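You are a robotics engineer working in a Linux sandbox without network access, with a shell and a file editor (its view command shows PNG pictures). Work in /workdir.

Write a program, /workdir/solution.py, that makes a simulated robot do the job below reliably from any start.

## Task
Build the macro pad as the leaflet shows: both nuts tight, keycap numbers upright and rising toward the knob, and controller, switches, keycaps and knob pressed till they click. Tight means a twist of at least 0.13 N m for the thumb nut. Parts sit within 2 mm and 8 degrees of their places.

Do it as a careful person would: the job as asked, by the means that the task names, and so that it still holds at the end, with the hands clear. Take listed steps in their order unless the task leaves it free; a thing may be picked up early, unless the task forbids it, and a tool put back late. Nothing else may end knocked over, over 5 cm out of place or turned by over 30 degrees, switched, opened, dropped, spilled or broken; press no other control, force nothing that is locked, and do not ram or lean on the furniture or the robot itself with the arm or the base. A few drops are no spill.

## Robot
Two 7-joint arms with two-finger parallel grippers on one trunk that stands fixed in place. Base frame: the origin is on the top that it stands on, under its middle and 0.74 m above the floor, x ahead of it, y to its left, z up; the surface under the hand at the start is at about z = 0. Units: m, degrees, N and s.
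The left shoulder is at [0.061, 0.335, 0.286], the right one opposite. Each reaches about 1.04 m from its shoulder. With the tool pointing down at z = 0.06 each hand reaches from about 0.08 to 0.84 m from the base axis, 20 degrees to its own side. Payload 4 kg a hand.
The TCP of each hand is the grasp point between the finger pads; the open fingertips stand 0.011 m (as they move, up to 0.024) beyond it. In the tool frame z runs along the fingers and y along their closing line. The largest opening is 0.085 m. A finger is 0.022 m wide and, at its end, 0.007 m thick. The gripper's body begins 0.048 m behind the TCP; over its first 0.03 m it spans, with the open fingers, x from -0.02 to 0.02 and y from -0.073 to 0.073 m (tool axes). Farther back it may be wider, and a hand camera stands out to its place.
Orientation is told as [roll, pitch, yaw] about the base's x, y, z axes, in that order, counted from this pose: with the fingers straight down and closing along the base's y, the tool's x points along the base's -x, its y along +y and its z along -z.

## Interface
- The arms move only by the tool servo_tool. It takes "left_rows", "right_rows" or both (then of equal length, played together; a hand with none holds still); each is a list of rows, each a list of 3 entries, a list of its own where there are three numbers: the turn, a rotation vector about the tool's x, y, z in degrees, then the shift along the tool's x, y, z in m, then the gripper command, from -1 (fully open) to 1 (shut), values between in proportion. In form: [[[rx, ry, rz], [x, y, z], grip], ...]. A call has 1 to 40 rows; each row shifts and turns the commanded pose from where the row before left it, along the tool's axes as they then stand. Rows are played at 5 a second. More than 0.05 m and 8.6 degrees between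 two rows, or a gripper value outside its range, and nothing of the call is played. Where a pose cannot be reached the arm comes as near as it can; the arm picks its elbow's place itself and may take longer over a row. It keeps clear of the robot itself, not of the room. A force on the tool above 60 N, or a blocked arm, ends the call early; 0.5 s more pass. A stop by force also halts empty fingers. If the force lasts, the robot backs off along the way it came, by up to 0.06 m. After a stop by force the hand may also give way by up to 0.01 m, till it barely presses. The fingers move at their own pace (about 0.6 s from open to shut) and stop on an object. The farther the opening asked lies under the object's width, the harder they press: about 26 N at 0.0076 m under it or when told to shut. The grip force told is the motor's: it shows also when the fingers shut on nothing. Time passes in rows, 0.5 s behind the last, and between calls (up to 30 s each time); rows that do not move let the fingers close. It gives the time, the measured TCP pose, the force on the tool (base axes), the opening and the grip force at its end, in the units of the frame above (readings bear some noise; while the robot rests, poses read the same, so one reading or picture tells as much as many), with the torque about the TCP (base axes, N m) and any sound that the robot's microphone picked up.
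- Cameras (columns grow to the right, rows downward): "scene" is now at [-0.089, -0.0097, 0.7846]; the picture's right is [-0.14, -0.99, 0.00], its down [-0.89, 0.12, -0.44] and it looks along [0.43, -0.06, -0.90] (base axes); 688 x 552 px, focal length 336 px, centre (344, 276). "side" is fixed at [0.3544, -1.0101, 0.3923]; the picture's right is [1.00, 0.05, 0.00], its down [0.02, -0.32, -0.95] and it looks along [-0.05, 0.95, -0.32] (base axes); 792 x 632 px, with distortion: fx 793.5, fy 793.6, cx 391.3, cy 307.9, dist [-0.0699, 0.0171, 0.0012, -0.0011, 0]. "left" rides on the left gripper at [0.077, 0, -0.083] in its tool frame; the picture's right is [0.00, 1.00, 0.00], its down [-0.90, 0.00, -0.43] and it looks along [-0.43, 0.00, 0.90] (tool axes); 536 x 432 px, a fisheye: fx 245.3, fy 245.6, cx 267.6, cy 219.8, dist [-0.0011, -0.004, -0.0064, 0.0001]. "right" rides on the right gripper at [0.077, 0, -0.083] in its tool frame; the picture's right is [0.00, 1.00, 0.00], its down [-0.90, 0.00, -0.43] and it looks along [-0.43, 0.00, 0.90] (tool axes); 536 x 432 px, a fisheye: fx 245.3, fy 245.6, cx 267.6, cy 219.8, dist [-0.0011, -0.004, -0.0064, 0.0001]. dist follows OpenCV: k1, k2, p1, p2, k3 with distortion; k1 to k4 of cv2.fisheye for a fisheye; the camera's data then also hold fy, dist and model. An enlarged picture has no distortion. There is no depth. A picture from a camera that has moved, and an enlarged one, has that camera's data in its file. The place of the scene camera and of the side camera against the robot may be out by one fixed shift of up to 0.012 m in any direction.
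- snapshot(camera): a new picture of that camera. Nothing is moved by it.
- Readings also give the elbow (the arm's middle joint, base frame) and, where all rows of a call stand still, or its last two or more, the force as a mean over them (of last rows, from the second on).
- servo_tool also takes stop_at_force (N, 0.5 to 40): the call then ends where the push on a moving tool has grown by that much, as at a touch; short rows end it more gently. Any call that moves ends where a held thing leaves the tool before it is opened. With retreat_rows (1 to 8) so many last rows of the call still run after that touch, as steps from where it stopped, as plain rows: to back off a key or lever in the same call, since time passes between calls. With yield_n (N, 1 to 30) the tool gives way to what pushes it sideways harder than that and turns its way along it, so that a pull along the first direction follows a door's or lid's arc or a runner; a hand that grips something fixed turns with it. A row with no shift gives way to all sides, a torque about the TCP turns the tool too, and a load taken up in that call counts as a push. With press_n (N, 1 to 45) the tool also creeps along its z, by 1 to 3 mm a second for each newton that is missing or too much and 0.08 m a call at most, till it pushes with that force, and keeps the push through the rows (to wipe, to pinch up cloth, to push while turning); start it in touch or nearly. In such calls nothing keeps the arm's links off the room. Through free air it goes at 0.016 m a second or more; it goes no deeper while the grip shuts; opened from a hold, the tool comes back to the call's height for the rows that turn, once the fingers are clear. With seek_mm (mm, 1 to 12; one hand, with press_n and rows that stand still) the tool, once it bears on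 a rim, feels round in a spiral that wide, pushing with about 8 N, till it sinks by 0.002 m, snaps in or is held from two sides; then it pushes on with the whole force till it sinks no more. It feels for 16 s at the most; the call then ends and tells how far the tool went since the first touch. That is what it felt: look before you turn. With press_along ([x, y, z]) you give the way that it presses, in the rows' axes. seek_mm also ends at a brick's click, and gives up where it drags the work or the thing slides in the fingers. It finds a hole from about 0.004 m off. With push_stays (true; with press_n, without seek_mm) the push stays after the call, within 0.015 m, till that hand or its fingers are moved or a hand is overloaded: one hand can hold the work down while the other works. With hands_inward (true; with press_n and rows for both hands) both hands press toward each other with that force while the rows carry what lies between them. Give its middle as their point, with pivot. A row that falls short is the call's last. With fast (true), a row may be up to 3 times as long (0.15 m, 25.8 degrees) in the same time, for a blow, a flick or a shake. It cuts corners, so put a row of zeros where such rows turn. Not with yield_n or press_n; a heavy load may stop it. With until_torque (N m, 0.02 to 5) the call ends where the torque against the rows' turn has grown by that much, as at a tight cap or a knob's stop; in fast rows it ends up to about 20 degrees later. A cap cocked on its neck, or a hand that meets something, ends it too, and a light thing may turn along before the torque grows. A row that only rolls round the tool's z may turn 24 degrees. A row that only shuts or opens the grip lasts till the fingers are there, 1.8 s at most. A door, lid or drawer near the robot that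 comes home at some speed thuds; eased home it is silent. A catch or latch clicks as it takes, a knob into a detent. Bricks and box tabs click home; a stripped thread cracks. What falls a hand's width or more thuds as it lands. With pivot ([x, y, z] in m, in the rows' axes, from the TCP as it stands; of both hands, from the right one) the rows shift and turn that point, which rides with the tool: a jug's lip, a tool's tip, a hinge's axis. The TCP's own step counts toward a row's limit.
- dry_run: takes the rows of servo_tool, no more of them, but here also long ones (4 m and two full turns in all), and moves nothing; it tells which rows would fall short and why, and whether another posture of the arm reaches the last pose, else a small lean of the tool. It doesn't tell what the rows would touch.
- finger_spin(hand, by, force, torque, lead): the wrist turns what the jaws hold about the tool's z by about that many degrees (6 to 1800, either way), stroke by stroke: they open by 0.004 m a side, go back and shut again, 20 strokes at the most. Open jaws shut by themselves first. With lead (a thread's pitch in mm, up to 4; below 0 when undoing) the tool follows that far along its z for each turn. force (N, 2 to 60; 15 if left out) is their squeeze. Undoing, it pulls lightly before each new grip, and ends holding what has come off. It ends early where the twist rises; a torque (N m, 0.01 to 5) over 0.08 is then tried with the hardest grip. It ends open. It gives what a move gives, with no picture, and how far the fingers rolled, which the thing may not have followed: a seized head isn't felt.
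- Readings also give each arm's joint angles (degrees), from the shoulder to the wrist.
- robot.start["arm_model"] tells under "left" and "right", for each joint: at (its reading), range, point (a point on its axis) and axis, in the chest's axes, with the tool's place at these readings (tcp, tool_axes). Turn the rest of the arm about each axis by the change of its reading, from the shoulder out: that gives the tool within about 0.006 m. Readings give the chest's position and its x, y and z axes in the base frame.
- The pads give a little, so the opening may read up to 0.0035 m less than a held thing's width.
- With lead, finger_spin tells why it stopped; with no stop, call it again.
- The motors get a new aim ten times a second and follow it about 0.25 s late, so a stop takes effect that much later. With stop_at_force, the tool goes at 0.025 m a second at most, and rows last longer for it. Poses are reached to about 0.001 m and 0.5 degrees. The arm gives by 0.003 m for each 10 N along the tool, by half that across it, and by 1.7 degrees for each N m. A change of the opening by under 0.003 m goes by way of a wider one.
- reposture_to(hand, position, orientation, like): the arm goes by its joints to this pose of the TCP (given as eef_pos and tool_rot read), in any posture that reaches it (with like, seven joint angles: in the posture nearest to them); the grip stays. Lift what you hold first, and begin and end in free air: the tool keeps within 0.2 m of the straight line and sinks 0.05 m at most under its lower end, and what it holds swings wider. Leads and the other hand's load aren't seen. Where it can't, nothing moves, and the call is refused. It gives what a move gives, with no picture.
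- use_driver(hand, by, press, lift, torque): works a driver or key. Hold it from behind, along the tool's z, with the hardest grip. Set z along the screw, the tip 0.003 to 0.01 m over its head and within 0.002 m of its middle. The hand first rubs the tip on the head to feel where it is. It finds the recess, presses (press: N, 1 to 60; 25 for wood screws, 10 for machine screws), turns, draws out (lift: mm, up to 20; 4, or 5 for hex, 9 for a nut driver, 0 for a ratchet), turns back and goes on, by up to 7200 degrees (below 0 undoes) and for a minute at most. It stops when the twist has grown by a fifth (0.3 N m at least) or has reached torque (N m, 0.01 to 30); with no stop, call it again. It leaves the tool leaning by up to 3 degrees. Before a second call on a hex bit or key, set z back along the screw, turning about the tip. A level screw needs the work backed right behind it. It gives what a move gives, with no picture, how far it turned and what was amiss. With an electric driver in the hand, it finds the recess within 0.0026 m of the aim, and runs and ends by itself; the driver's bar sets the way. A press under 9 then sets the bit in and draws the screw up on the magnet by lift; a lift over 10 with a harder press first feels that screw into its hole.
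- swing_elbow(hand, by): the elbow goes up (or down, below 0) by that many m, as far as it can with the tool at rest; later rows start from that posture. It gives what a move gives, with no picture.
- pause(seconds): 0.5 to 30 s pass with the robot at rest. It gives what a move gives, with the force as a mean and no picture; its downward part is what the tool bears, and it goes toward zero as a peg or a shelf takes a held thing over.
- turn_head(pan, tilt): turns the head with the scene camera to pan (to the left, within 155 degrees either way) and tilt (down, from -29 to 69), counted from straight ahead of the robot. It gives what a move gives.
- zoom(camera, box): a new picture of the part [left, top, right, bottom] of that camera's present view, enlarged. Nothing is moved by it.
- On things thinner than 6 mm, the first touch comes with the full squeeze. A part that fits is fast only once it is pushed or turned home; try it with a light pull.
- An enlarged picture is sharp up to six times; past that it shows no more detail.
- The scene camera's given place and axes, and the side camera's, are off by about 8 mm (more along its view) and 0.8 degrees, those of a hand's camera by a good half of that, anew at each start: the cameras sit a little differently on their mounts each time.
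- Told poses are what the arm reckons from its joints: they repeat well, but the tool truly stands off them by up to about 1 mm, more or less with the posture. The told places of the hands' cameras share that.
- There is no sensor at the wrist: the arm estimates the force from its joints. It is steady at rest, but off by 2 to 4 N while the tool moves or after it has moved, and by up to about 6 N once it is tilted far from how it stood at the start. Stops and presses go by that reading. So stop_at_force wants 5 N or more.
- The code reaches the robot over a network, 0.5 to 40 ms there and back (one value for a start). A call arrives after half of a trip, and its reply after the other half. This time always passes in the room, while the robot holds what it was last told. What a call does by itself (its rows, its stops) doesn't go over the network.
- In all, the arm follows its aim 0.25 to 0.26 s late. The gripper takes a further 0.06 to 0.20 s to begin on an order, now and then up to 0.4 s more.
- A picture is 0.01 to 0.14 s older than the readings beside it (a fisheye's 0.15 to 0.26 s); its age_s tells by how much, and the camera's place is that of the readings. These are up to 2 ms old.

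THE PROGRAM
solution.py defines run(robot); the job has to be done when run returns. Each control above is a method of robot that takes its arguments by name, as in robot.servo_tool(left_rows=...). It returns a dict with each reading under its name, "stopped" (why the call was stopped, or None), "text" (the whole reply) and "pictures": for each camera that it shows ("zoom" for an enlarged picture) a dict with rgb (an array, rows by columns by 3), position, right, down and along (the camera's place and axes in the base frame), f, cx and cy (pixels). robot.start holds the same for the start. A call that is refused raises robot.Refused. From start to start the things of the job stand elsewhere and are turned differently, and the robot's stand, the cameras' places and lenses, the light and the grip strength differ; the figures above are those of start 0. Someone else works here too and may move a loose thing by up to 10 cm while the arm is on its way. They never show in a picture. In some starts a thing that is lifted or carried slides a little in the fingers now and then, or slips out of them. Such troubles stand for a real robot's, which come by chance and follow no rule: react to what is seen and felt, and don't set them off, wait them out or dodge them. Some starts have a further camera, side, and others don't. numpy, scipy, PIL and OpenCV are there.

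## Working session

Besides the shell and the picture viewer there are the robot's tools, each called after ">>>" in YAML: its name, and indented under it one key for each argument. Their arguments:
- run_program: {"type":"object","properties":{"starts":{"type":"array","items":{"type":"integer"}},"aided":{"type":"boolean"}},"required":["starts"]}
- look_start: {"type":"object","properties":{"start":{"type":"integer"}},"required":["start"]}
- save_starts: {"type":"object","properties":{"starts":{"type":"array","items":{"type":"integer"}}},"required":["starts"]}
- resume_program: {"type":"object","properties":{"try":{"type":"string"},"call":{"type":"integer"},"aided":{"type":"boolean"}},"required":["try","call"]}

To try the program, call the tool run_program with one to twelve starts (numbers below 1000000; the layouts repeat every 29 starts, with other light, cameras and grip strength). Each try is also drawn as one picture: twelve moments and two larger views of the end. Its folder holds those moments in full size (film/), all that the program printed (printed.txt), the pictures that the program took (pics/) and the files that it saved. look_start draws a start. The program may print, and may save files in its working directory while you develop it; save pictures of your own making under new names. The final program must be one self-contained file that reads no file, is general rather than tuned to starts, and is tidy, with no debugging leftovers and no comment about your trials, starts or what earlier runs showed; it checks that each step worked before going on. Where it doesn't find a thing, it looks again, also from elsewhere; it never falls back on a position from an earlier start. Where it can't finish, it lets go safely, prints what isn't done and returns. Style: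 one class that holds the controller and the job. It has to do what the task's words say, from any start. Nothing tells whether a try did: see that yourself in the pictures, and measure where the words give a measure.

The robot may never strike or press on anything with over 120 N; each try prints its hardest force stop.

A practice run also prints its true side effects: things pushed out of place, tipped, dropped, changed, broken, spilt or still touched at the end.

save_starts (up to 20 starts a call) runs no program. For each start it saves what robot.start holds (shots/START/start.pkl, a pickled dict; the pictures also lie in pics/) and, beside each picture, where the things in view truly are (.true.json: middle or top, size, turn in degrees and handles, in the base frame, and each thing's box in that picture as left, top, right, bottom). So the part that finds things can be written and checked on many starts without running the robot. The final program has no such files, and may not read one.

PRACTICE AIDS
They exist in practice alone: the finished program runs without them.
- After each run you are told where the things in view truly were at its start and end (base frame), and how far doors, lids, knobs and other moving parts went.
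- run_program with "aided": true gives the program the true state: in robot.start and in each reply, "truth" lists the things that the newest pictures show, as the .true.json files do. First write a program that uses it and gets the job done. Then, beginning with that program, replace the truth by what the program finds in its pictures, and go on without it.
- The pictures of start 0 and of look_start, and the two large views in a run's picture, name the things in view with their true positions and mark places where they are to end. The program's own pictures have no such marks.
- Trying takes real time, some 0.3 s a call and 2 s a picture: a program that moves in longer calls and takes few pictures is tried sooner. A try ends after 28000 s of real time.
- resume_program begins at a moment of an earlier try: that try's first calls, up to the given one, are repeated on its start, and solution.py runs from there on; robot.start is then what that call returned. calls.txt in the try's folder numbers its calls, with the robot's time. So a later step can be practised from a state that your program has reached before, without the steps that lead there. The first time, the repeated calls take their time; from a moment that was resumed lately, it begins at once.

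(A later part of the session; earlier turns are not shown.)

View /tmp/m.png

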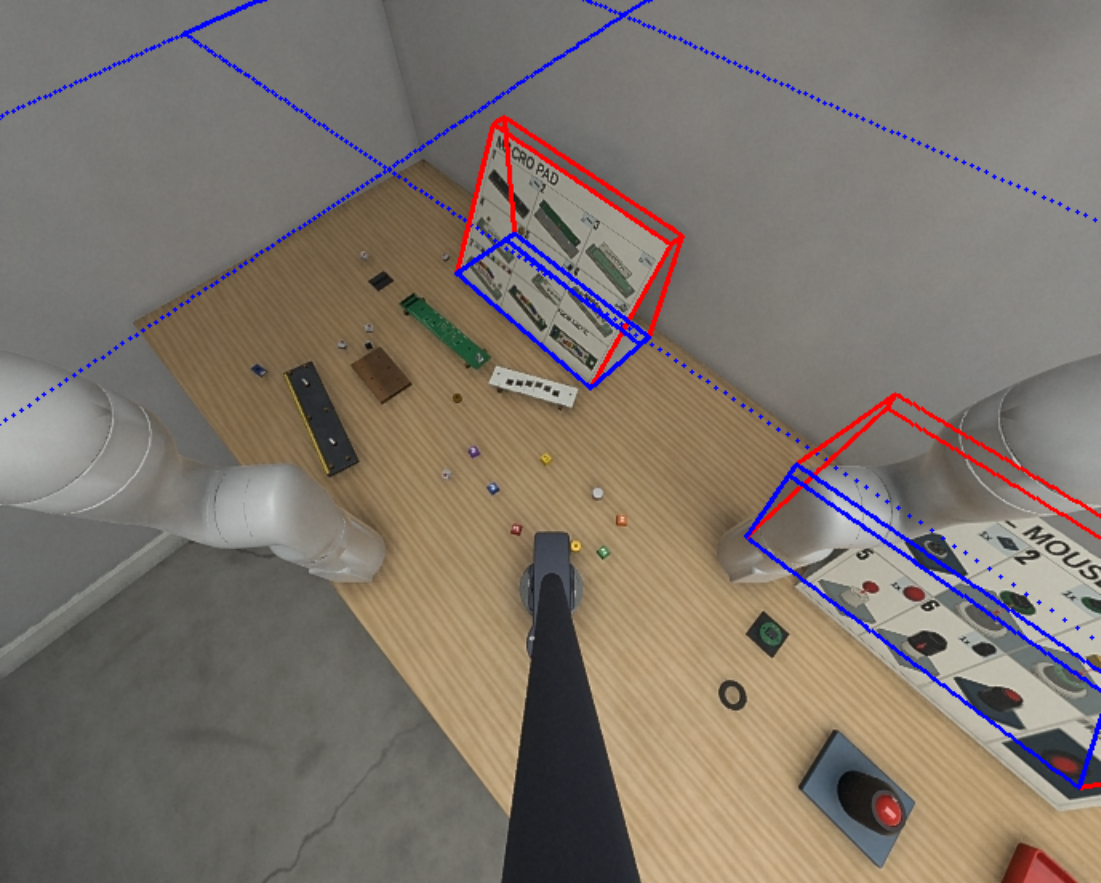

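```bash
cd /workdir; ls; ls src; wc -l src/*; md5sum solution.py /tmp/final_057.py; diff -rq src /tmp/src_057
```

```text
__pycache__
build.py
dev
devlib.py
dump.py
lg.sh
mont.py
pics
runs
shots
solution.py
src
start0
summ.py
p0_head.py
p1_shapes.py
p2_parts.py
p3a_vision.py
p3b_find.py
p4_arm.py
p6a_robot.py
p6b_look.py
p6c_carry.py
p6d_job.py
    92 src/p0_head.py
    87 src/p1_shapes.py
   173 src/p2_parts.py
   131 src/p3a_vision.py
   270 src/p3b_find.py
   213 src/p4_arm.py
   263 src/p6a_robot.py
   208 src/p6b_look.py
   271 src/p6c_carry.py
   466 src/p6d_job.py
  2174 total
a0ffaf0d6db183b7b7750c2d7643a50c  solution.py
a0ffaf0d6db183b7b7750c2d7643a50c  /tmp/final_057.py
Files src/p0_head.py and /tmp/src_057/p0_head.py differ
Files src/p3b_find.py and /tmp/src_057/p3b_find.py differ
Files src/p4_arm.py and /tmp/src_057/p4_arm.py differ
Files src/p6a_robot.py and /tmp/src_057/p6a_robot.py differ
Files src/p6b_look.py and /tmp/src_057/p6b_look.py differ
Files src/p6c_carry.py and /tmp/src_057/p6c_carry.py differ
Files src/p6d_job.py and /tmp/src_057/p6d_job.py differ
```

```bash
cd /workdir; diff -ru /tmp/src_057 src | head -600
```

```text
diff -ru /tmp/src_057/p0_head.py src/p0_head.py
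--- /tmp/src_057/p0_head.py	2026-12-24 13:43:53.543308297 +0000
+++ src/p0_head.py	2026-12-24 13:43:53.563931791 +0000
@@ -15,7 +15,7 @@
 
 MM = 0.001
 UP = np.array([0.0, 0.0, 1.0])
-TABLE_LOW, TABLE_HIGH = (-0.12, -0.85), (0.9, 0.85)  # the stretch of the base frame's x and y that is searched
+SEARCHED = (-0.12, -0.85), (0.9, 0.85)  # the least and the greatest x and y at which parts are looked for
 
 
 # ---------------------------------------------------------------- poses (4 x 4 matrices)
@@ -58,6 +58,11 @@
     return np.r_[pose[:3, 3] - other[:3, 3], Rotation.from_matrix(pose[:3, :3] @ other[:3, :3].T).as_rotvec()]
 
 
+def screw(axis, degrees, advance=0.0):
+    """The motion that turns about the z of a pose and goes along it."""
+    return axis @ turn("z", degrees) @ shift(z=advance) @ inverse(axis)
+
+
 def raised(pose, height):
     return shift(z=height) @ pose
 
diff -ru /tmp/src_057/p3b_find.py src/p3b_find.py
--- /tmp/src_057/p3b_find.py	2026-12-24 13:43:53.543479497 +0000
+++ src/p3b_find.py	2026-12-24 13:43:53.563179711 +0000
@@ -50,10 +50,10 @@
     return view
 
 
-def ground_plan(view, level, cell):
+def ground_plan(view, level, cell, bounds=SEARCHED):
     """The view's tints as from straight above, on a grid of places, and which of these the view shows."""
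     seen = on_level(view, np.array([(0, 0), (0, 1), (1, 0), (1, 1)]) * view.size, level)
-    low, high = (np.clip(bound, TABLE_LOW, TABLE_HIGH) for bound in (seen.min(0)[:2], seen.max(0)[:2]))
+    low, high = (np.clip(bound, *bounds) for bound in (seen.min(0)[:2], seen.max(0)[:2]))
     x, y = np.meshgrid(*(np.arange(a, b + 2 * cell, cell) for a, b in zip(low, high)), indexing="ij")
     places = np.dstack([x, y, np.full_like(x, level)])
     pixels = project(view, places)
@@ -224,26 +224,33 @@
     return pose @ turn("z", 90 * np.argmax(scores)), float(np.diff(np.sort(scores))[-1])
 
 
-def find_walls(view, plan, wood):
-    """The left wall's y and the back wall's x: where the largest stretch ends that is more like wood than wall."""
-    x, y, hue = plan.places[..., 0], plan.places[..., 1], sample(view.hue, plan.pixels)
+def find_table(view):
+    """A plan of the view, where it shows wood, and the largest stretch of that which is more like wood than wall."""
+    plan = ground_plan(view, 0, 4 * MM, ((-0.12, -0.85), (0.9, 1.15)))
+    x, hue = plan.places[..., 0], sample(view.hue, plan.pixels)
+    wood = np.uint8((unlike(plan.tint, "wood") < 0.55) & plan.shown)
+    wood = cv2.morphologyEx(wood, cv2.MORPH_OPEN, np.ones((3, 3))) > 0
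     to_wood, to_wall = (np.linalg.norm(hue - np.median(hue[where], 0), axis=2)
                         for where in (wood & (x < 0.5), plan.shown & (x > 0.85)))
     table = cv2.morphologyEx(np.uint8(wood & (to_wood < to_wall)), cv2.MORPH_OPEN, np.ones((3, 3)))
     numbers = cv2.connectedComponents(table)[1]
-    table = numbers == np.bincount(numbers[table > 0]).argmax()
-    lefts, backs = np.where(table, y, 0).max(1), np.where(table, x, 0).max(0)
-    return np.percentile(lefts[lefts > 0], 60), np.percentile(backs[backs > 0], 70)
+    return plan, wood, numbers == np.bincount(numbers[table > 0]).argmax()
 
 
 def measure_room(view):
-    """Walls, the leaflet and other tall things, as solids, from a view of the whole table."""
-    plan = ground_plan(view, 0, 4 * MM)
+    """The two walls, the leaflet and other tall things, as solids, from a view of the whole table.
+
+    They are measured in the table's own axes, whose x is the way in which it is narrowest.
+    """
+    plan, _, table = find_table(view)
+    facing = min((turn("z", by) for by in range(-60, 61)),
+                 key=lambda axes: np.ptp(np.percentile(plan.places[table] @ axes[:3, 0], (0.5, 99.5))))
+    view = Record(**{**vars(view), "pose": inverse(facing) @ view.pose})
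+    plan, wood, table = find_table(view)
     x, y = plan.places[..., 0], plan.places[..., 1]
-    wood = np.uint8((unlike(plan.tint, "wood") < 0.55) & plan.shown)
-    wood = cv2.morphologyEx(wood, cv2.MORPH_OPEN, np.ones((3, 3))) > 0
-    left, back = find_walls(view, plan, wood)
-    tall = ~wood & (x > 0.42) & (x < back - 0.02) & (y < left - 0.02) & plan.shown
+    lefts, backs = np.where(table, y, 0).max(1), np.where(table, x, 0).max(0)
+    left, back = np.percentile(lefts[lefts > 0], 60), np.percentile(backs[backs > 0], 70)
+    tall = ~wood & (x > min(back - 0.25, 0.42)) & (x < back - 0.02) & (y < left - 0.02) & plan.shown
     tall = cv2.morphologyEx(np.uint8(tall), cv2.MORPH_OPEN, np.ones((22, 22)), borderValue=0)
     count, numbers = cv2.connectedComponents(tall)
     lean = turn("z", -90) @ turn("x", 60)
@@ -260,4 +267,4 @@
         else:
             pose, half = shift(x[patch].min(), (y[patch].min() + y[patch].max()) / 2), np.ptp(y[patch]) / 2 / MM
         solids += placed([solid(None, oblong(90, half, at=(90, 0)), 0, 263, oblong(14, half, at=(166, 0)))], pose)
-    return solids
+    return placed(solids, facing)
diff -ru /tmp/src_057/p4_arm.py src/p4_arm.py
--- /tmp/src_057/p4_arm.py	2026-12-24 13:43:53.543503037 +0000
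+++ src/p4_arm.py	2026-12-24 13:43:53.563691571 +0000
@@ -15,7 +15,8 @@
 TRAVEL_HEIGHT = 0.09
 ARM_GIVE = 0.3 * MM  # along the tool, for each N
 SEARCH_PLACES = [(0.15, 0.48), (0.15, 0.18), (0.4, 0.45), (0.4, 0.15), (0.0, 0.5), (0.0, 0.16), (0.6, 0.42),
-                 (0.15, -0.48), (0.15, -0.18), (0.4, -0.45), (0.4, -0.15), (0.0, -0.5), (0.0, -0.16), (0.6, -0.42)]
+                 (0.15, -0.48), (0.15, -0.18), (0.4, -0.45), (0.4, -0.15), (0.0, -0.5), (0.0, -0.16), (0.6, -0.42),
+                 (0.76, 0.3), (0.76, -0.3)]
 
 
 def other_hand(hand):
diff -ru /tmp/src_057/p6a_robot.py src/p6a_robot.py
--- /tmp/src_057/p6a_robot.py	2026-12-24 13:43:53.543534477 +0000
+++ src/p6a_robot.py	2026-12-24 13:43:53.563861681 +0000
@@ -11,7 +11,7 @@
         self.mount = {hand: np.eye(4) for hand in HANDS}
         self.held = dict.fromkeys(HANDS)
         self.trail, self.bumps = {hand: [] for hand in HANDS}, {hand: [] for hand in HANDS}
-        self.at_rest, self.clicked, self.clicks, self.unclicked = True, False, 0, 0
+        self.at_rest, self.clicked, self.clicks, self.unclicked, self.stud_lean = True, False, 0, 0, 0
         self.furniture = [block(-1, 2, 0.4, 2, 2), block(0.68, 2, -2, 2, 2), block(0.45, 2, -2, 2, 0.2)]
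         self.scene_error = np.eye(4)
         self.room = self.pad = self.assembly = self.lost_at = None
@@ -70,12 +70,13 @@
             self.glide(hand, moved(goal, 0.7 * error))
             self.aim[hand] = goal
 
-    def roll(self, hand, degrees, advance=0.0):
-        """Turns the tool about its own axis, clockwise as it looks, and moves it that far along the axis."""
-        count, grip = int(abs(degrees) / 17) + 1, 1 - 2 * self.opening[hand] / FULL_OPENING
-        rows = [[[0, 0, float(degrees / count)], [0, 0, float(advance / count)], float(grip)]] * count
-        stopped = self.call("servo_tool", **{f"{hand}_rows": rows})["stopped"]
-        self.aim[hand] = self.tool(hand) if stopped else self.aim[hand] @ turn("z", degrees) @ shift(z=advance)
+    def roll(self, hand, axis, degrees, advance=0.0):
+        """Turns the tool about the z of a pose in its own frame, and moves it that far along that z."""
+        count = min(int(abs(degrees) / (17 if tilt(axis) < 1 else 5)) + 1, 40)
+        step = difference(screw(axis, degrees / count, advance / count), np.eye(4))
+        row = [np.degrees(step[3:]).tolist(), step[:3].tolist(), float(1 - 2 * self.opening[hand] / FULL_OPENING)]
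+        stopped = self.call("servo_tool", **{f"{hand}_rows": [row] * count})["stopped"]
+        self.aim[hand] = self.tool(hand) if stopped else self.aim[hand] @ screw(axis, degrees, advance)
         self.at_rest = False
         return stopped
 
diff -ru /tmp/src_057/p6b_look.py src/p6b_look.py
--- /tmp/src_057/p6b_look.py	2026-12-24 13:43:53.543680557 +0000
+++ src/p6b_look.py	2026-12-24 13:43:53.563602321 +0000
@@ -49,13 +49,17 @@
             self.furniture = measure_room(whole)
             self.update_room()
         self.surveys = [whole]
-        for x, y in itertools.product((0.14, 0.46), (-0.42, 0, 0.42)):
+        for x, y in self.within_walls(itertools.product((0.14, 0.46, 0.78), (-0.42, 0, 0.42))):
             corners = project(whole, [(x + a * 0.18, y + b * 0.24, 0) for a in (-1, 1) for b in (-1, 1)])
             box = np.clip(np.r_[corners.min(0), corners.max(0)], 0, np.tile(whole.size, 2)).round().astype(int)
             picture = self.call("zoom", camera="scene", box=box.tolist())["pictures"]["zoom"]
             self.surveys.append(add_tints(make_view(picture)))
         self.align_surveys()
 
+    def within_walls(self, places):
+        walls = edge_model(self.furniture[:2], 1000)
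+        return [(x, y) for x, y in places if gaps(walls, np.array([(x, y, 0.1)]))[0] > 0]
+
     def align_surveys(self):
         """Shifts the head's views by as much as its camera is out; takes the pad's colours out of the close ones."""
         for view in self.surveys:
@@ -197,7 +201,7 @@
                 self.survey()
                 self.visited, fresh = [] if fresh is None else self.visited[fresh:], None
                 found = try_sightings(4) or near is not None and try_at(np.r_[near[:2], 0.01])
-            for x, y in SEARCH_PLACES:
+            for x, y in self.within_walls(SEARCH_PLACES):
                 found = found or try_from(np.array([x, y, 0.01]))
         if not found:
             raise RuntimeError(f"the {part.name} is nowhere to be seen")
diff -ru /tmp/src_057/p6c_carry.py src/p6c_carry.py
--- /tmp/src_057/p6c_carry.py	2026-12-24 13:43:53.543620007 +0000
+++ src/p6c_carry.py	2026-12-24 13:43:53.564208222 +0000
@@ -14,7 +14,7 @@
         heights = np.arange(max(part.slack[0], 0), part.slack[1] + 0.1 * MM, 0.5 * MM)
         for by in [0] if part.legend else np.arange(0, 360, part.likeness):
             tool = seat @ turn("z", by) @ inverse(load.pose)
-            if tilt(tool) < (176 if part is self.kit.nut else 130):
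+            if tilt(tool) < (176 - self.stud_lean if part is self.kit.nut else 130):
                 continue
             arguments = hand, self.pad @ tool, load.width, part.entry + 0.009, load
             column = self.column(*arguments) if memo is None else self.known_column(memo, *arguments)
@@ -46,7 +46,7 @@
         options = list(grasps(part, found.pose, holds(part, found.pose), self.floor_under(part, found.pose),
                               seat is not None))
         if part is self.kit.nut and seat is not None:
-            options = [grasp for grasp in options if abs(grasp.slant) < 1 and grasp.offset < 1]
+            options = [grasp for grasp in options if abs(abs(grasp.slant) - self.stud_lean) < 1 and grasp.offset < 1]
         firmest = max([0.4] + [grasp.cover for grasp in options])
         for grasp in options:
             grasp.opening = grasp.width + (0.014 if grasp.width > 0.04 else 0.009)
diff -ru /tmp/src_057/p6d_job.py src/p6d_job.py
--- /tmp/src_057/p6d_job.py	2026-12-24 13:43:53.543581767 +0000
+++ src/p6d_job.py	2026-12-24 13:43:53.564896812 +0000
@@ -143,6 +143,9 @@
         """
         near, self.clicked = self.whereabouts.pop(part.name, None), False
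         self.refuted, self.failed_grasps, self.failed_presses = [], [], []
+        if part is self.kit.nut:
+            upright = itertools.product(HANDS, self.over_stud(seat, 0))
+            self.stud_lean = 0 if any(self.column(hand, tool, 0.026, 0.015) for hand, tool in upright) else 20
         for _ in range(14):
             if self.clicks_missing():
                 self.whereabouts[part.name] = near
@@ -192,19 +195,28 @@
         dev.show("seated", views[-1], [(part.model, pose)], clear, dev.pp(inverse(self.pad @ seat) @ pose))  #dev
         return inverse(self.pad) @ pose if clear > 0.8 * part.clear else None
 
-    def free_roll(self, hand):
-        """How far the hand can be rolled back and forth from where it is; the elbow swings along."""
-        limits = []
+    def over_stud(self, seat, lean):
+        """Tool poses with the fingertips just over a stud. It takes a lean where that is too near or too far."""
+        return [upright_tool(apply(self.pad @ seat, (0, 0, 0.01)), by, signed) @ shift(z=-0.024)
+                for by in range(0, 360, 30) for signed in {lean, -lean}]
+
+    def stud_axis(self, hand, seat):
+        """A pose in the tool's frame whose z runs down the stud; an upright tool simply rolls."""
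+        return inverse(self.aim[hand]) @ self.pad @ seat @ POINTING_DOWN if self.stud_lean else np.eye(4)
+
+    def free_roll(self, hand, seat):
+        """How far the hand can be turned back and forth round a stud from where it is; the elbow swings along."""
+        limits, axis = [], self.stud_axis(hand, seat)
         for way in (-5, 5):
             joints, by = self.joints(hand), 0
             while abs(by) < 300:
-                step = np.r_[0, 0, 0, np.radians(way) * self.aim[hand][:3, 2]]
-                before, joints = joints, follow(hand, joints, step)
+                tool, turned = (self.aim[hand] @ screw(axis, by + more) for more in (0, way))
+                before, joints = joints, follow(hand, joints, difference(turned, tool))
                 beyond = np.maximum(JOINT_LOW - joints, joints - JOINT_HIGH) > 0
                 beyond[2] = abs(joints[2]) > 50
-                gap = self.clearance(hand, joints, self.aim[hand] @ turn("z", by + way), 0.03)
-                tighter = gap < self.clearance(hand, before, self.aim[hand] @ turn("z", by), 0.03)
-                if (beyond & (np.abs(joints) > np.abs(before))).any() or gap < 0.003 and tighter:
+                strained = (beyond & (np.abs(joints) > np.abs(before))).any() or joints[3] < min(before[3] - 1, 22)
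+                gap = self.clearance(hand, joints, turned, 0.03)
+                if strained or gap < min(self.clearance(hand, before, tool, 0.03), 0.003):
                     break
                 by += way
             limits.append(by)
@@ -237,25 +249,26 @@
         nut, width, stuck = self.kit.nut, 17.7 * MM, 0
         pose = inverse(self.pad) @ self.tool(hand) @ self.held[hand].pose if self.holds(hand) else seat
         for _ in range(100):
-            back, forth = self.free_roll(hand)
+            back, forth = self.free_roll(hand, seat)
             dev.note("roll", back, forth, self.joints(hand))  #dev
             low = pose[2, 3] - seat[2, 3] < 1.2 * MM
             regrip = not self.holds(hand) or forth < 30 or back < -30 and forth < 100 and not low
             if regrip:
                 self.held[hand] = None
                 self.set_opening(hand, width + 8 * MM)
-                self.roll(hand, back)
-                pose, forth = self.see_in_seat(hand, nut, seat), self.free_roll(hand)[1]
+                self.roll(hand, self.stud_axis(hand, seat), back)
+                pose, forth = self.see_in_seat(hand, nut, seat), self.free_roll(hand, seat)[1]
                 if pose is None:
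                     return False
-                place = apply(self.pad @ pose, (0, 0, 4.5 * MM + finger_reach(width)))
-                self.nudge(hand, upright_tool(place, heading(self.aim[hand])))
+                tips = apply(self.pad @ pose, (0, 0, (4.5 + 0.05 * self.stud_lean) * MM))
+                lean = self.stud_lean * np.sign(self.aim[hand][2, 0])
+                self.nudge(hand, upright_tool(tips, heading(self.aim[hand]), lean) @ shift(z=-finger_reach(width)))
                 self.set_opening(hand, 0)
                 self.held[hand] = Record(part=nut, pose=inverse(self.tool(hand)) @ self.pad @ pose, width=width)
                 self.glide(hand, raised(self.aim[hand], -MM))
             longest = min(turns_left(pose, seat), forth - 35 * (regrip and low))
             by, before = max((longest - 11.25) // 22.5, 1) * 22.5 + 11.25, pose
-            if forth < 30 or self.roll(hand, by, by / 360 * PITCH):
+            if forth < 30 or self.roll(hand, self.stud_axis(hand, seat), by, by / 360 * PITCH):
                 return False
             pose = self.see_in_seat(hand, nut, seat)
             if pose is None or not self.holds(hand):
@@ -291,8 +304,7 @@
         nut, in_seat = part is self.kit.nut, self.holds(hand)
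         for attempt in range(5):
             if nut and in_seat and attempt:
-                place = apply(self.pad @ seat, (0, 0, 0.034))
-                hand = self.reach_for(hand, [(upright_tool(place, by), 0) for by in range(0, 360, 30)], 0.026).hand
+                hand = self.reach_for(hand, [(tool, 0) for tool in self.over_stud(seat, self.stud_lean)], 0.026).hand
             fixed = in_seat and (not nut or self.screw_down(hand, seat))
             self.let_go(hand)
             if in_seat and not nut and (part.clicks or attempt):
```

```bash
cd /workdir; cat dev/t22.py; cat src/p4_arm.py
```

```text
import json,sys,numpy as np,cv2
sys.path.insert(0,'/workdir')
import glob
exec(''.join(l for f in sorted(glob.glob('/workdir/src/p*.py')) for l in open(f) if not l.rstrip().endswith('#dev')))
def load(p):
    d=json.load(open(p[:-4]+'.json')); d['rgb']=cv2.imread(p)[:,:,::-1].copy(); return d
def draw_room(view,solids,rgb):
    im=np.ascontiguousarray(rgb[:,:,::-1])
    for s in solids:
        for starts,ends,*_ in s.lines:
            for a,b in zip(starts,ends):
                for z in (None,0):
                    pts=np.linspace(a,b,200).copy()
                    if z is not None: pts[:,2]=0
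                    if pts[0,2]>1: continue
                    ok=apply(inverse(view.pose),pts)[:,2]>0.05
                    for p in project(view,pts[ok]):
                        if abs(p).max()<3000: cv2.circle(im,(int(p[0]),int(p[1])),1,(0,0,255) if z is None else (255,0,0),-1)
    return im


# ---------------------------------------------------------------- the arms

HANDS = ("left", "right")
SIDE = {"left": 1, "right": -1}
UPPER_ARM, FOREARM, WRIST_TO_TCP = 0.4208, 0.3143, 0.3095
JOINT_SIGNS = {"left": np.array([-1, 1, 1, 1, 1, 1, 1]), "right": np.array([1, 1, -1, 1, -1, 1, -1])}
JOINT_LOW = np.array([-170, -120, -170, 14, -170, -112, -168])
JOINT_HIGH = np.array([170, 120, 170, 141, 170, 112, 168])
POINTING_DOWN = turn("y", 180)
FULL_OPENING = 0.085
PARKED = np.array([0, -5, 0, 50, 0, 105, 90.0])
CAMERA = frame(np.array([[0, -0.9026, -0.4304], [1, 0, 0], [0, -0.4304, 0.9026]]), [0.077, 0, -0.083])
TRAVEL_HEIGHT = 0.09
ARM_GIVE = 0.3 * MM  # along the tool, for each N
SEARCH_PLACES = [(0.15, 0.48), (0.15, 0.18), (0.4, 0.45), (0.4, 0.15), (0.0, 0.5), (0.0, 0.16), (0.6, 0.42),
                 (0.15, -0.48), (0.15, -0.18), (0.4, -0.45), (0.4, -0.15), (0.0, -0.5), (0.0, -0.16), (0.6, -0.42),
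                 (0.76, 0.3), (0.76, -0.3)]


def other_hand(hand):
    return HANDS[hand == "left"]


def shoulder(hand):
    return np.array([0.06, 0.33 * SIDE[hand], 0.2858])


def skeleton(hand, joints):
    """Elbow, wrist and tool pose at these joint angles."""
    q = joints * JOINT_SIGNS[hand]
    elbow = shift(*shoulder(hand)) @ turn("z", q[0]) @ turn("y", q[1]) @ shift(z=UPPER_ARM)
    wrist = elbow @ turn("z", q[2]) @ turn("y", q[3]) @ shift(z=FOREARM)
    tool = wrist @ turn("z", q[4]) @ turn("y", q[5]) @ turn("z", q[6] + 180) @ shift(z=WRIST_TO_TCP)
    return elbow[:3, 3], wrist[:3, 3], tool


def ball_angles(axes, share):
    """Turns about z, y and z that give the axes: the way with the smaller turns, the last weighed by `share`."""
    first = np.degrees(np.arctan2(axes[1, 2], axes[0, 2]))
    second = np.degrees(np.arccos(np.clip(axes[2, 2], -1, 1)))
    third = np.degrees(np.arctan2(axes[2, 1], -axes[2, 0]))
    if (1 - share) * abs(first) + share * abs(third) > 90:
        return first - np.copysign(180, first), -second, third - np.copysign(180, third)
    return first, second, third


def posture(hand, tool, swivel):
    """Joint angles for the tool pose, with the elbow swung inward by `swivel` degrees; None if out of range."""
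    span = tool[:3, 3] - WRIST_TO_TCP * tool[:3, 2] - shoulder(hand)
    length = np.linalg.norm(span)
    bend = (length ** 2 - UPPER_ARM ** 2 - FOREARM ** 2) / (2 * UPPER_ARM * FOREARM)
    if abs(bend) >= 1:
        return None
    bend = np.degrees(np.arccos(bend))
    lift = np.degrees(np.arccos((length ** 2 + UPPER_ARM ** 2 - FOREARM ** 2) / (2 * length * UPPER_ARM)))
    upper = (turn("z", np.degrees(np.arctan2(span[1], span[0]))) @ turn("y", np.degrees(np.arccos(span[2] / length)))
             @ turn("z", swivel * SIDE[hand]) @ turn("y", -lift))
    rest = inverse(upper @ turn("y", bend)) @ tool @ turn("z", 180)
    joints = np.r_[ball_angles(upper, 0.5), bend, ball_angles(rest, 0.0)] * JOINT_SIGNS[hand]
    return joints if (joints > JOINT_LOW).all() and (joints < JOINT_HIGH).all() else None


def follow(hand, joints, step):
    """The joint angles after a small step of the tool, which the arm shares out with the least motion."""
    tool = skeleton(hand, joints)[2]
    slopes = np.array([difference(skeleton(hand, joints + change)[2], tool) for change in 0.1 * np.eye(7)]).T / 0.1
    return joints + np.linalg.pinv(slopes) @ step


def robot_solids():
    """The mast with its foot and bracket, and the arms' fixed columns."""
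    return [solid(None, ring(49, sides=12), 0, 45), solid(None, ring(40, sides=12), 45, 300),
            block(0, 0.067, -0.015, 0.015, 0.115, 0.089),
            solid(None, ring(25, (-20, 0), 8), 110, 850, ring(70, (-150, 0), 8))] + [
        solid(None, ring(48, shoulder(hand)[:2] / MM, 12), 0, 340) for hand in HANDS]


def hand_balls(opening):
    """Balls (x, y, z, radius) in the tool's frame that fill the hand; the first four are the fingertips."""
    tip, balls = finger_reach(opening), []
    for side in (-1, 1):
        balls[:0] = [(x, side * (opening / 2 + 0.005), tip - 0.008, 0.008) for x in (-0.005, 0.005)]
        balls += [(0, side * (opening / 2 + 0.014), -0.022, 0.016), (0, side * (0.043 + 0.1 * opening), -0.052, 0.021),
                  (0.045, side * 0.025, -0.17, 0.024)]
    return np.array(balls + [(0, 0, -0.06, 0.025), (0, 0, -0.105, 0.038), (0, 0, -0.145, 0.044), (0, 0, -0.195, 0.044),
                             (0, 0, -0.25, 0.044), (0.083, 0, -0.098, 0.018), (0.055, 0, -0.115, 0.012)])


def arm_balls(hand, joints):
    """Balls in the base frame that fill the arm from the shoulder to the wrist; the first three are by its column."""
    elbow, wrist, _ = skeleton(hand, joints)
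    upper, lower = np.linspace(shoulder(hand), elbow, 6), np.linspace(elbow, wrist, 5)[1:]
    return np.vstack([np.c_[upper, np.full(6, 0.062)], np.c_[lower, np.full(4, 0.058)]])


def parked_balls(hand):
    """Balls in the base frame that fill the parked arm with its hand."""
    balls = hand_balls(FULL_OPENING)
    return np.vstack([arm_balls(hand, PARKED), np.c_[apply(skeleton(hand, PARKED)[2], balls[:, :3]), balls[:, 3]]])


PARKED_BALLS = {hand: parked_balls(hand) for hand in HANDS}
PAD_BULK = edge_model([block(-0.126, 0.126, -0.022, 0.022, 0.036)], 1000)


def upright_tool(place, yaw, lean=0.0):
    """The tool pointing down at a place, its camera toward `yaw`; a lean above zero lifts the camera."""
    return shift(*place) @ turn("z", yaw + 180) @ POINTING_DOWN @ turn("y", lean)


def square_holds(part, pose):
    """Where the pads may lie flat on the part: the closing line's heading, the width, and points of the faces."""
    for pair, along in itertools.product(part.sides, np.arange(-60, 61, 15) * MM if part.long else [0]):
        face = pose @ shift(pair.x) @ turn("z", pair.across) @ shift(y=along)
        slope, length = abs(face[2, 0]), min(pair.half_length, 0.011)
        if slope <= part.slope and abs(along) <= pair.half_length:
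            band = apply(face, [(0, y, z) for y in np.linspace(-length, length, 7) for z in np.linspace(*part.band, 5)])
            sink = slope * pair.width / 2 * part.long
            yield Record(heading=heading(face), width=pair.width, centre=band.mean(0), band=band - UP * sink, sink=sink,
                         cost=7.5 * abs(along) + 6 * slope * part.long + 0.5 * (pair.x > 0))


def skewed_holds(part, pose):
    """Holds on a small part from every side, for where its faces cannot be got at."""
    corners, middle = apply(pose, part.model.corners), apply(pose, part.middle)
    for by in range(0, 180, 20):
        line = turn("z", by)[:3, 0]
        span = (corners - middle) @ line
        band = middle + np.array(list(itertools.product((-4, 0, 4), repeat=3))) * MM
        yield Record(heading=by, width=np.ptp(span), centre=middle + line * (span.min() + span.max()) / 2,
                     band=band, sink=0, cost=40 * np.ptp(span) - 0.6)


def grasps(part, pose, holds, floor, for_seat):
    """Ways to grip the part where it lies, each with the tool's pose, its lean and how much of the faces it covers."""
    across, deep = np.meshgrid([0] if part.long else np.arange(-8, 8.1, 2), np.arange(-12, 16.1, 0.4), indexing="ij")
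    offsets = np.stack([across, np.zeros_like(across), deep], -1) * MM
    for hold, facing in itertools.product(holds, (-90, 90)):
        tip, yaw = finger_reach(hold.width), hold.heading + facing
        level = upright_tool(hold.centre, yaw)
        own = np.degrees(np.arctan2(-pose[:3, 2] @ level[:3, 0], -pose[:3, 2] @ level[:3, 2]))
        slants = [0] if part.long else (0, 10, -10, 20, -20, 31, -31, 42, -42)
        leans = own + np.array(slants) if for_seat else [own * part.long, 15, -15, 30, -25, -33, 45, 55]
        for lean in (lean for lean in leans if -36 <= lean <= 58):
            start = upright_tool(hold.centre, yaw, lean) @ shift(z=-tip)
            corners = apply(start, offsets[..., None, :] + [(-0.011, 0, tip), (0.011, 0, tip)])
            free = (corners[..., 2].min(-1) > floor + 0.7 * MM) & (deep < 6.1 + 4 * part.long + hold.sink / MM)
            if for_seat or part.long:
                free &= apply(inverse(pose), corners)[..., 2].min(-1) > part.lowest - hold.sink
            inside = apply(inverse(start), hold.band) - offsets[..., None, :]
            bite = np.minimum(0.011 - np.abs(inside[..., 0]), tip - inside[..., 2])
            covers = np.clip(bite / (3 * MM), 0, 1).mean(-1) * free
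            for i, j in enumerate(np.argmax(covers + 0.001 * free * deep, axis=1)):
                if covers[i, j] > part.firm:
                    yield Record(tool=start @ shift(*offsets[i, j]), width=hold.width, lean=lean, slant=lean - own,
                                 kind=(round(yaw), round(lean)),  #dev
                                 cover=covers[i, j], offset=abs(across[i, j]), cost=hold.cost,
                                 waist=apply(inverse(pose), hold.centre))


def putting_leans(load):
    """The tool's leans for laying a held part down, each after how badly it would then land; the best first."""
    part, leans = load.part, np.arange(-36, 59, 2)
    ups = np.c_[np.sin(np.radians(leans)), 0 * leans, -np.cos(np.radians(leans))]
    tilts = np.degrees(np.arccos(np.clip(ups @ load.pose[:3, 2], -1, 1)))
    falls = (apply(load.pose, part.model.corners) @ ups.T).min(0) - (fingertips(load.width) @ ups.T).min(0)
    off = np.abs(tilts - np.clip(tilts, *part.calm)) + 0.1 * np.abs(tilts - part.calm[0])
    return sorted(zip(off + 0.02 * np.abs(leans) + 2.5 * np.maximum(falls, 0) / MM, leans))


def fit_in_fingers(load, tool, views):
    """The pose of a held part. It may have slid, swung or rocked, and the fingers give a little to either side."""
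    part, pivot = load.part, shift(*apply(load.pose, load.waist))
    leeway = (5, 1.5, 4, 4, 6, 1) if part.long else (3, 1.5, 3, 5, 10, 2)
    near = np.multiply(leeway, (0.4, 0.7, 0.2, 0.5, 0.4, 1))
    rocks = (0, 0.7 * part.taper, -0.7 * part.taper) if part.taper else (0,)
    rocked = [shift(y=aside * MM) @ turn("x", by) @ inverse(pivot) @ load.pose
              for aside, by in itertools.product((0, -1.4, 1.4), rocks)]
    tries = [(pose, (6, 4, 2, 1.3)) for pose in rocked] + [(rocked[0], (12, 8, 5, 3, 2, 1.3))]
    best = max((fit(part.model, tool @ pivot @ pose, views, near, reaches, tool[:3, :3]) for pose, reaches in tries),
               key=lambda pose: support(part.model, pose, views))
    if match(part.model, best, views) < max(0.55, 0.85 * load.clear):
        slides, swings = (range(-24, 25, 4), range(-33, 34, 3)) if part.long else (range(-8, 9, 2), range(-48, 49, 12))
        ways = itertools.product(slides, swings, (-3, 0, 3, 6), rocked[:1] if part.long else rocked)
        starts = [tool @ shift(x * MM, 0, z * MM) @ pivot @ turn("y", by) @ pose for x, by, z, pose in ways]
        other = search(part.model, starts, views, leeway, 4, tool[:3, :3])
        if support(part.model, other, views) > 1.15 * max(support(part.model, best, views), 5):
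            return other
    return best


def turns_left(pose, seat):
    """By how many degrees a nut can surely still be turned, but at least a short stroke."""
    return max((pose[2, 3] - seat[2, 3] - 0.4 * MM) / PITCH * 360, 57)


def crowding(part, pose, tool, opening, view):
    """The share of the fingers' room that the view shows taken up by something other than the part."""
    tip = finger_reach(opening)
    points = apply(tool, [(x, side * (opening / 2 + y * MM), tip - z * MM) for side in (-1, 1)
                          for x in np.linspace(-0.012, 0.012, 7) for y, z in ((0, 0), (4, 0), (8, 0), (15, 8))])
    back = inverse(pose)
    points = points[~hidden(part.model, apply(back, points + 2 * (points - view.pose[:3, 3]) * 0.2),
                            apply(back, view.pose[:3, 3]))]
    if not len(points):
        return 0.0
    pixels = project(view, points)[None]
    tints, sharp = sample(view.tint, pixels)[0], sample(view.sharpness, pixels)[0] > 0.06
    coloured = (unlike(tints, "wood") > 0.55) & (unlike(tints, "brown") > 0.5)
    wooden = (sharp | (unlike(tints, "wood") > 0.55)) * (0.4 if apply(tool, (0, 0, tip))[2] > 0.007 else 1.0)
    return float(np.maximum(coloured, wooden).sum() / 56)
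```

```bash
cd /workdir; cat src/p6a_robot.py
```

```text
class MacroPadBuilder:
    """Controls the robot and does the job."""

    def __init__(self, robot):
        self.robot, self.reading, self.kit = robot, robot.start, make_kit()
        self.aim = {hand: self.tool(hand) for hand in HANDS}
        self.opening = dict.fromkeys(HANDS, FULL_OPENING)
        self.lenses = {hand: robot.start["pictures"][hand] for hand in HANDS}
        self.mount = {hand: np.eye(4) for hand in HANDS}
        self.held = dict.fromkeys(HANDS)
        self.trail, self.bumps = {hand: [] for hand in HANDS}, {hand: [] for hand in HANDS}
        self.at_rest, self.clicked, self.clicks, self.unclicked, self.stud_lean = True, False, 0, 0, 0
        self.furniture = [block(-1, 2, 0.4, 2, 2), block(0.68, 2, -2, 2, 2), block(0.45, 2, -2, 2, 0.2)]
        self.scene_error = np.eye(4)
        self.room = self.pad = self.assembly = self.lost_at = None
        self.fitted, self.surveys, self.pops, self.whereabouts = [], [], [], {}
        self.visited, self.refuted, self.failed_views, self.failed_grasps, self.failed_presses = [], [], [], [], []
        self.update_room()

    # ------------------------------------------------------------ readings and plain moves

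    def call(self, control, **arguments):
        reply = getattr(self.robot, control)(**arguments)
        reply = dev.drop(self, control, arguments, reply)  #dev
        dev.called(self, control, arguments, reply)  #dev
        if "left_eef_pos" in reply:
            self.reading = reply
        for hand in HANDS:
            if self.held[hand] and ("left the tool" in (reply["stopped"] or "") or self.width(hand) < MM):
                self.held[hand], self.lost_at = None, self.tool(hand)[:3, 3]
        sounds = "".join(line for line in reply["text"].splitlines() if line.startswith("heard:"))
        snaps, pops = sounds.count("snap") + sounds.count("click"), sounds.count("pop")
        self.clicked, self.clicks = (self.clicked or snaps > 0) and not pops, self.clicks + snaps - pops
        if pops:
            self.pops.append(min((self.tool(hand)[:3, 3] for hand in HANDS), key=lambda place: place[2]))
        return reply

    def tool(self, hand):
        axes = Rotation.from_euler("xyz", self.reading[f"{hand}_tool_rot"], degrees=True).as_matrix()
        return frame(axes, self.reading[f"{hand}_eef_pos"]) @ POINTING_DOWN

    def joints(self, hand):
        return np.array(self.reading[f"{hand}_joint angles"])

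    def width(self, hand):
        return self.reading[f"{hand}_width"]

    def glide(self, hand, goal, speed=0.12, **options):
        """Moves the tool along a straight line; tells why it stopped early, if it did."""
        start, grip = self.aim[hand], 1 - 2 * self.opening[hand] / FULL_OPENING
        step = difference(goal, start)
        count = int(np.clip(np.ceil(max(np.linalg.norm(step[:3]) * 5 / speed, angle(goal, start) / 7)), 1, 40))
        rows = []
        for i in range(count):
            back = moved(start, step * i / count)[:3, :3].T / count
            rows.append([np.degrees(back @ step[3:]).tolist(), (back @ step[:3]).tolist(), float(grip)])
        stopped = self.call("servo_tool", **{f"{hand}_rows": rows}, **options)["stopped"]
        self.aim[hand], self.at_rest = self.tool(hand) if stopped else goal, False
        return stopped

    def nudge(self, hand, goal):
        """Moves the tool until its readings, which friction keeps a little off the aim, agree with the goal."""
        self.glide(hand, goal, 0.05)
        for _ in range(3):
            error = difference(goal, self.tool(hand))
            if np.linalg.norm(error[:2]) < 0.45 * MM and abs(error[2]) < MM and np.linalg.norm(error[3:]) < 0.007:
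                break
            self.glide(hand, moved(goal, 0.7 * error))
            self.aim[hand] = goal

    def roll(self, hand, axis, degrees, advance=0.0):
        """Turns the tool about the z of a pose in its own frame, and moves it that far along that z."""
        count = min(int(abs(degrees) / (17 if tilt(axis) < 1 else 5)) + 1, 40)
        step = difference(screw(axis, degrees / count, advance / count), np.eye(4))
        row = [np.degrees(step[3:]).tolist(), step[:3].tolist(), float(1 - 2 * self.opening[hand] / FULL_OPENING)]
        stopped = self.call("servo_tool", **{f"{hand}_rows": [row] * count})["stopped"]
        self.aim[hand] = self.tool(hand) if stopped else self.aim[hand] @ screw(axis, degrees, advance)
        self.at_rest = False
        return stopped

    def set_opening(self, hand, opening):
        self.opening[hand] = min(opening, FULL_OPENING)
        self.glide(hand, self.aim[hand])

    def swing(self, hand, joints, goal=None):
        """Moves the arm by its joints to a posture, by halves where the robot refuses; tells whether it got there."""
        goal, start = skeleton(hand, joints)[2] if goal is None else goal, self.joints(hand)
        turned = Rotation.from_matrix((goal @ POINTING_DOWN)[:3, :3]).as_euler("xyz", degrees=True)
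        try:
            stopped = self.call("reposture_to", hand=hand, position=goal[:3, 3].tolist(), orientation=turned.tolist(),
                                like=joints.tolist())["stopped"]
        except self.robot.Refused:
            dev.note("refused", np.round(start), np.round(joints))  #dev
            return (np.abs(joints - start).max() > 16 and self.swing(hand, (start + joints) / 2)
                    and self.swing(hand, joints, goal))
        self.aim[hand], self.at_rest = self.tool(hand) if stopped else goal, False
        self.trail[hand].append(start)
        if stopped and "left the tool" not in stopped:
            self.bumps[hand].append(self.joints(hand))
        return not stopped

    # ------------------------------------------------------------ keeping clear of things

    def update_room(self):
        self.room = edge_model(robot_solids() + placed(self.furniture, self.scene_error), 1000)

    def clearance(self, hand, joints, tool, opening, load=None):
        """The least gap between the arm, with what it holds, and the room, the other arm or where it met something."""
        balls = hand_balls(opening)
        behind = balls[:, 2] < -0.04
        balls[:, :3] = apply(tool, balls[:, :3])
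        body = balls[behind]
        least = np.min(body[:, 2] - body[:, 3]) - 0.012
        for bump in self.bumps[hand]:
            least = min(least, distance(tool, skeleton(hand, bump)[2]) - 0.05)
        if self.pad is not None:
            over_pad = np.min(gaps(PAD_BULK, apply(inverse(self.pad), body[:, :3])) - body[:, 3])
            least = min(least, over_pad - 0.012 * (self.clicks > 0))
        balls = np.vstack([balls, arm_balls(hand, joints)[3:]])
        if load is not None:
            corners = apply(tool @ load.pose, load.part.model.corners[:8])
            balls = np.vstack([balls, np.c_[corners, np.zeros(8)]])
        other = PARKED_BALLS[other_hand(hand)]
        apart = np.linalg.norm(balls[:, None, :3] - other[:, :3], axis=2) - other[:, 3]
        return min(least, np.min(np.minimum(gaps(self.room, balls[:, :3]), apart.min(1)) - balls[:, 3]))

    def berth(self, tool, opening):
        """The gap (mm) between the fingers and the fitted keycaps, given the tool's pose in the pad's frame."""
        return min((gaps(part.model, apply(inverse(seat) @ tool, fingertips(opening))).min() / MM
                    for part, seat in self.fitted if part.legend), default=100)

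    def unseen(self, tool, point):
        """Whether the robot's body or the room stands between the hand's camera and a point."""
        return gaps(self.room, np.linspace(apply(tool, CAMERA[:3, 3]), point, 12)[:9]).min() < 0.014

    def column(self, hand, bottom, opening, rise, load=None):
        """A way down to a tool pose: from travelling height along the tool, and the last `rise` straight down."""
        near = raised(bottom, rise)
        top = near @ shift(z=max(TRAVEL_HEIGHT - near[2, 3], 0) / near[2, 2])
        best, blind = None, 2.0 * (rise > 0 and self.unseen(near, apply(bottom, (0, 0, 0.02))))
        for swivel in (0, 15, -15, 30, -30, 50):
            poses = (bottom, near, top) if rise else (top,)
            ways = [posture(hand, pose, swivel) for pose in poses]
            if any(way is None for way in ways) or np.ptp(ways, axis=0).max() > 40:
                continue
            gap = min(self.clearance(hand, way, pose, opening, load) for way, pose in zip(ways, poses))
            strain = np.max(np.maximum(JOINT_LOW + 10 - ways, ways - (JOINT_HIGH - 10)), initial=0) / 10
            strain = 0.4 * strain + 0.02 * max(22 - abs(ways[0][5]), 0)
            cost = blind + strain + 0.006 * abs(swivel) + 40 * max(0.02 - gap, 0)
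            if gap > 0.002 and (best is None or cost < best.cost):
                best = Record(hand=hand, bottom=bottom, near=near, top=top, joints=ways[-1], cost=cost)
                best.gap = gap  #dev
            if best is not None and best.cost < blind + 0.1:
                break
        return best

    def room_for(self, hand, joints):
        """The arm's clearance in a posture, and the height of its fingertips or of what they hold."""
        tool, load = skeleton(hand, joints)[2], self.held[hand]
        ends = [(0, 0, 0.024)] if load is None else apply(load.pose, load.part.model.corners[:8])
        return np.array([self.clearance(hand, joints, tool, self.width(hand), load), apply(tool, ends)[:, 2].min()])

    def path_is_clear(self, hand, start, end, growth):
        """Whether the straight way between two postures is roomy; near its ends it may be as tight as these."""
        steps, gain = int(np.abs(end - start).max() / 5) + 3, growth * np.abs(end - start)[:4].max()
        first, last = self.room_for(hand, start) - 0.003, self.room_for(hand, end) - 0.003
        for share in sorted(np.linspace(0, 1, steps)[1:-1], key=lambda share: abs(share - 0.5)):
            needed = np.min([(0.015, 0.053), first + gain * share, last + gain * (1 - share)], 0)
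            if (self.room_for(hand, start + (end - start) * share) < needed).any():
                return False
        return True

    def free_postures(self, hand, start, end, attempt):
        """Postures well clear of everything: some near the way between two others, some with the arm drawn in.

        What the hand holds is carried low, unless no way was found like that.
        """
        chance = np.random.default_rng(attempt)
        for i in range(120):
            via = start + (end - start) * np.clip(chance.uniform(-0.2, 1.2), 0, 1)
            via += chance.normal(0, [15, 12, 6, 15, 8, 12, 30]) * (0.3 + i / 100) + [0, -8, 0, 0, 0, 4, 0]
            if i % 2:
                via[1:5] = chance.uniform(-10, 45), via[2] * chance.uniform(), chance.uniform(55, 125), via[4] / 2
                via[5] = chance.normal(175, 12) - via[1] - via[3]
            for _ in range(3 if self.holds(hand) and not attempt else 0):
                drop = np.clip(self.room_for(hand, via)[1] - 0.066, -0.06, 0.06)
                via = follow(hand, via, np.r_[-drop * UP, 0, 0, 0])
            via = np.clip(via, JOINT_LOW, JOINT_HIGH)
            if (self.room_for(hand, via) > (0.022, 0.06)).all():
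                yield via

    def route(self, hand, end, attempt):
        """The postures at which to stop on a short way to another; None if no way is found."""
        start, growth = self.joints(hand), 0.00015 * (2 - attempt)
        if self.path_is_clear(hand, start, end, growth):
            return []
        postures = np.array([start, end, *self.free_postures(hand, start, end, attempt), *self.trail[hand][-12:]])
        steps = np.abs(postures[:, None] - postures)
        lengths, clear = steps.max(2) + 0.2 * steps.sum(2) + 25, set()
        lengths += 1500 * self.holds(hand) * np.array([max(skeleton(hand, via)[2][2, 3] - 0.11, 0) for via in postures])
        lengths[0, 1] = np.inf
        for _ in range(500):
            before, path = dijkstra(lengths, indices=0, return_predecessors=True)[1], [1]
            if before[1] < 0:
                break
            while path[0]:
                path.insert(0, before[path[0]])
            for leg in zip(path, path[1:]):
                if leg not in clear and not self.path_is_clear(hand, *postures[list(leg)], growth):
                    lengths[leg] = np.inf
                    break
                clear.add(leg)
            else:
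                return postures[path[1:-1]]
        return None

    def travel(self, hand, goal, joints):
        """Takes the arm through free air to a posture, by a detour where the direct way is not clear.

        Where it meets something after all, it goes back the way it came and does not try again.
        """
        if np.abs(joints - self.joints(hand)).max() < 8 and distance(goal, self.aim[hand]) < 0.06:
            return self.glide(hand, goal) is None
        bumps = len(self.bumps[hand])
        for attempt in range(3):
            route = self.route(hand, joints, attempt)
            dev.note("via", *np.round(route)) if route is not None and len(route) else None  #dev
            if route is not None and all(self.swing(hand, via) for via in route) and self.swing(hand, joints, goal):
                return True
            if len(self.bumps[hand]) > bumps:
                self.swing(hand, self.trail[hand][-1])
                break
        dev.note("no path", np.round(self.joints(hand)), np.round(joints))  #dev
        return False

    def is_parked(self, hand):
        return np.abs(self.joints(hand) - PARKED)[:6].max() < 12

    def park(self, hand):
        for _ in range(3):
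            if self.is_parked(hand) or self.travel(hand, skeleton(hand, PARKED)[2], PARKED):
                return
            self.glide(hand, self.aim[hand] @ shift(z=-0.05))
        raise RuntimeError(f"the {hand} arm finds no way to its parking place")

    def enter(self, column):
        """Goes to the top of a column, with the other arm out of the way."""
        self.park(other_hand(column.hand))
        return self.travel(column.hand, column.top, column.joints)

    def leave(self, hand, rise=0.025):
        """Goes straight up, and on along the tool to travelling height."""
        near = raised(self.aim[hand], rise)
        top = near @ shift(z=max(TRAVEL_HEIGHT - near[2, 3], 0) / near[2, 2])
        if tilt(near) < 175:
            self.glide(hand, near, 0.08)
        self.glide(hand, top)

    def effort(self, column):
        """What it costs to get to a column and work there."""
        return column.cost + 0.002 * np.abs(column.joints - self.joints(column.hand)).max()
```

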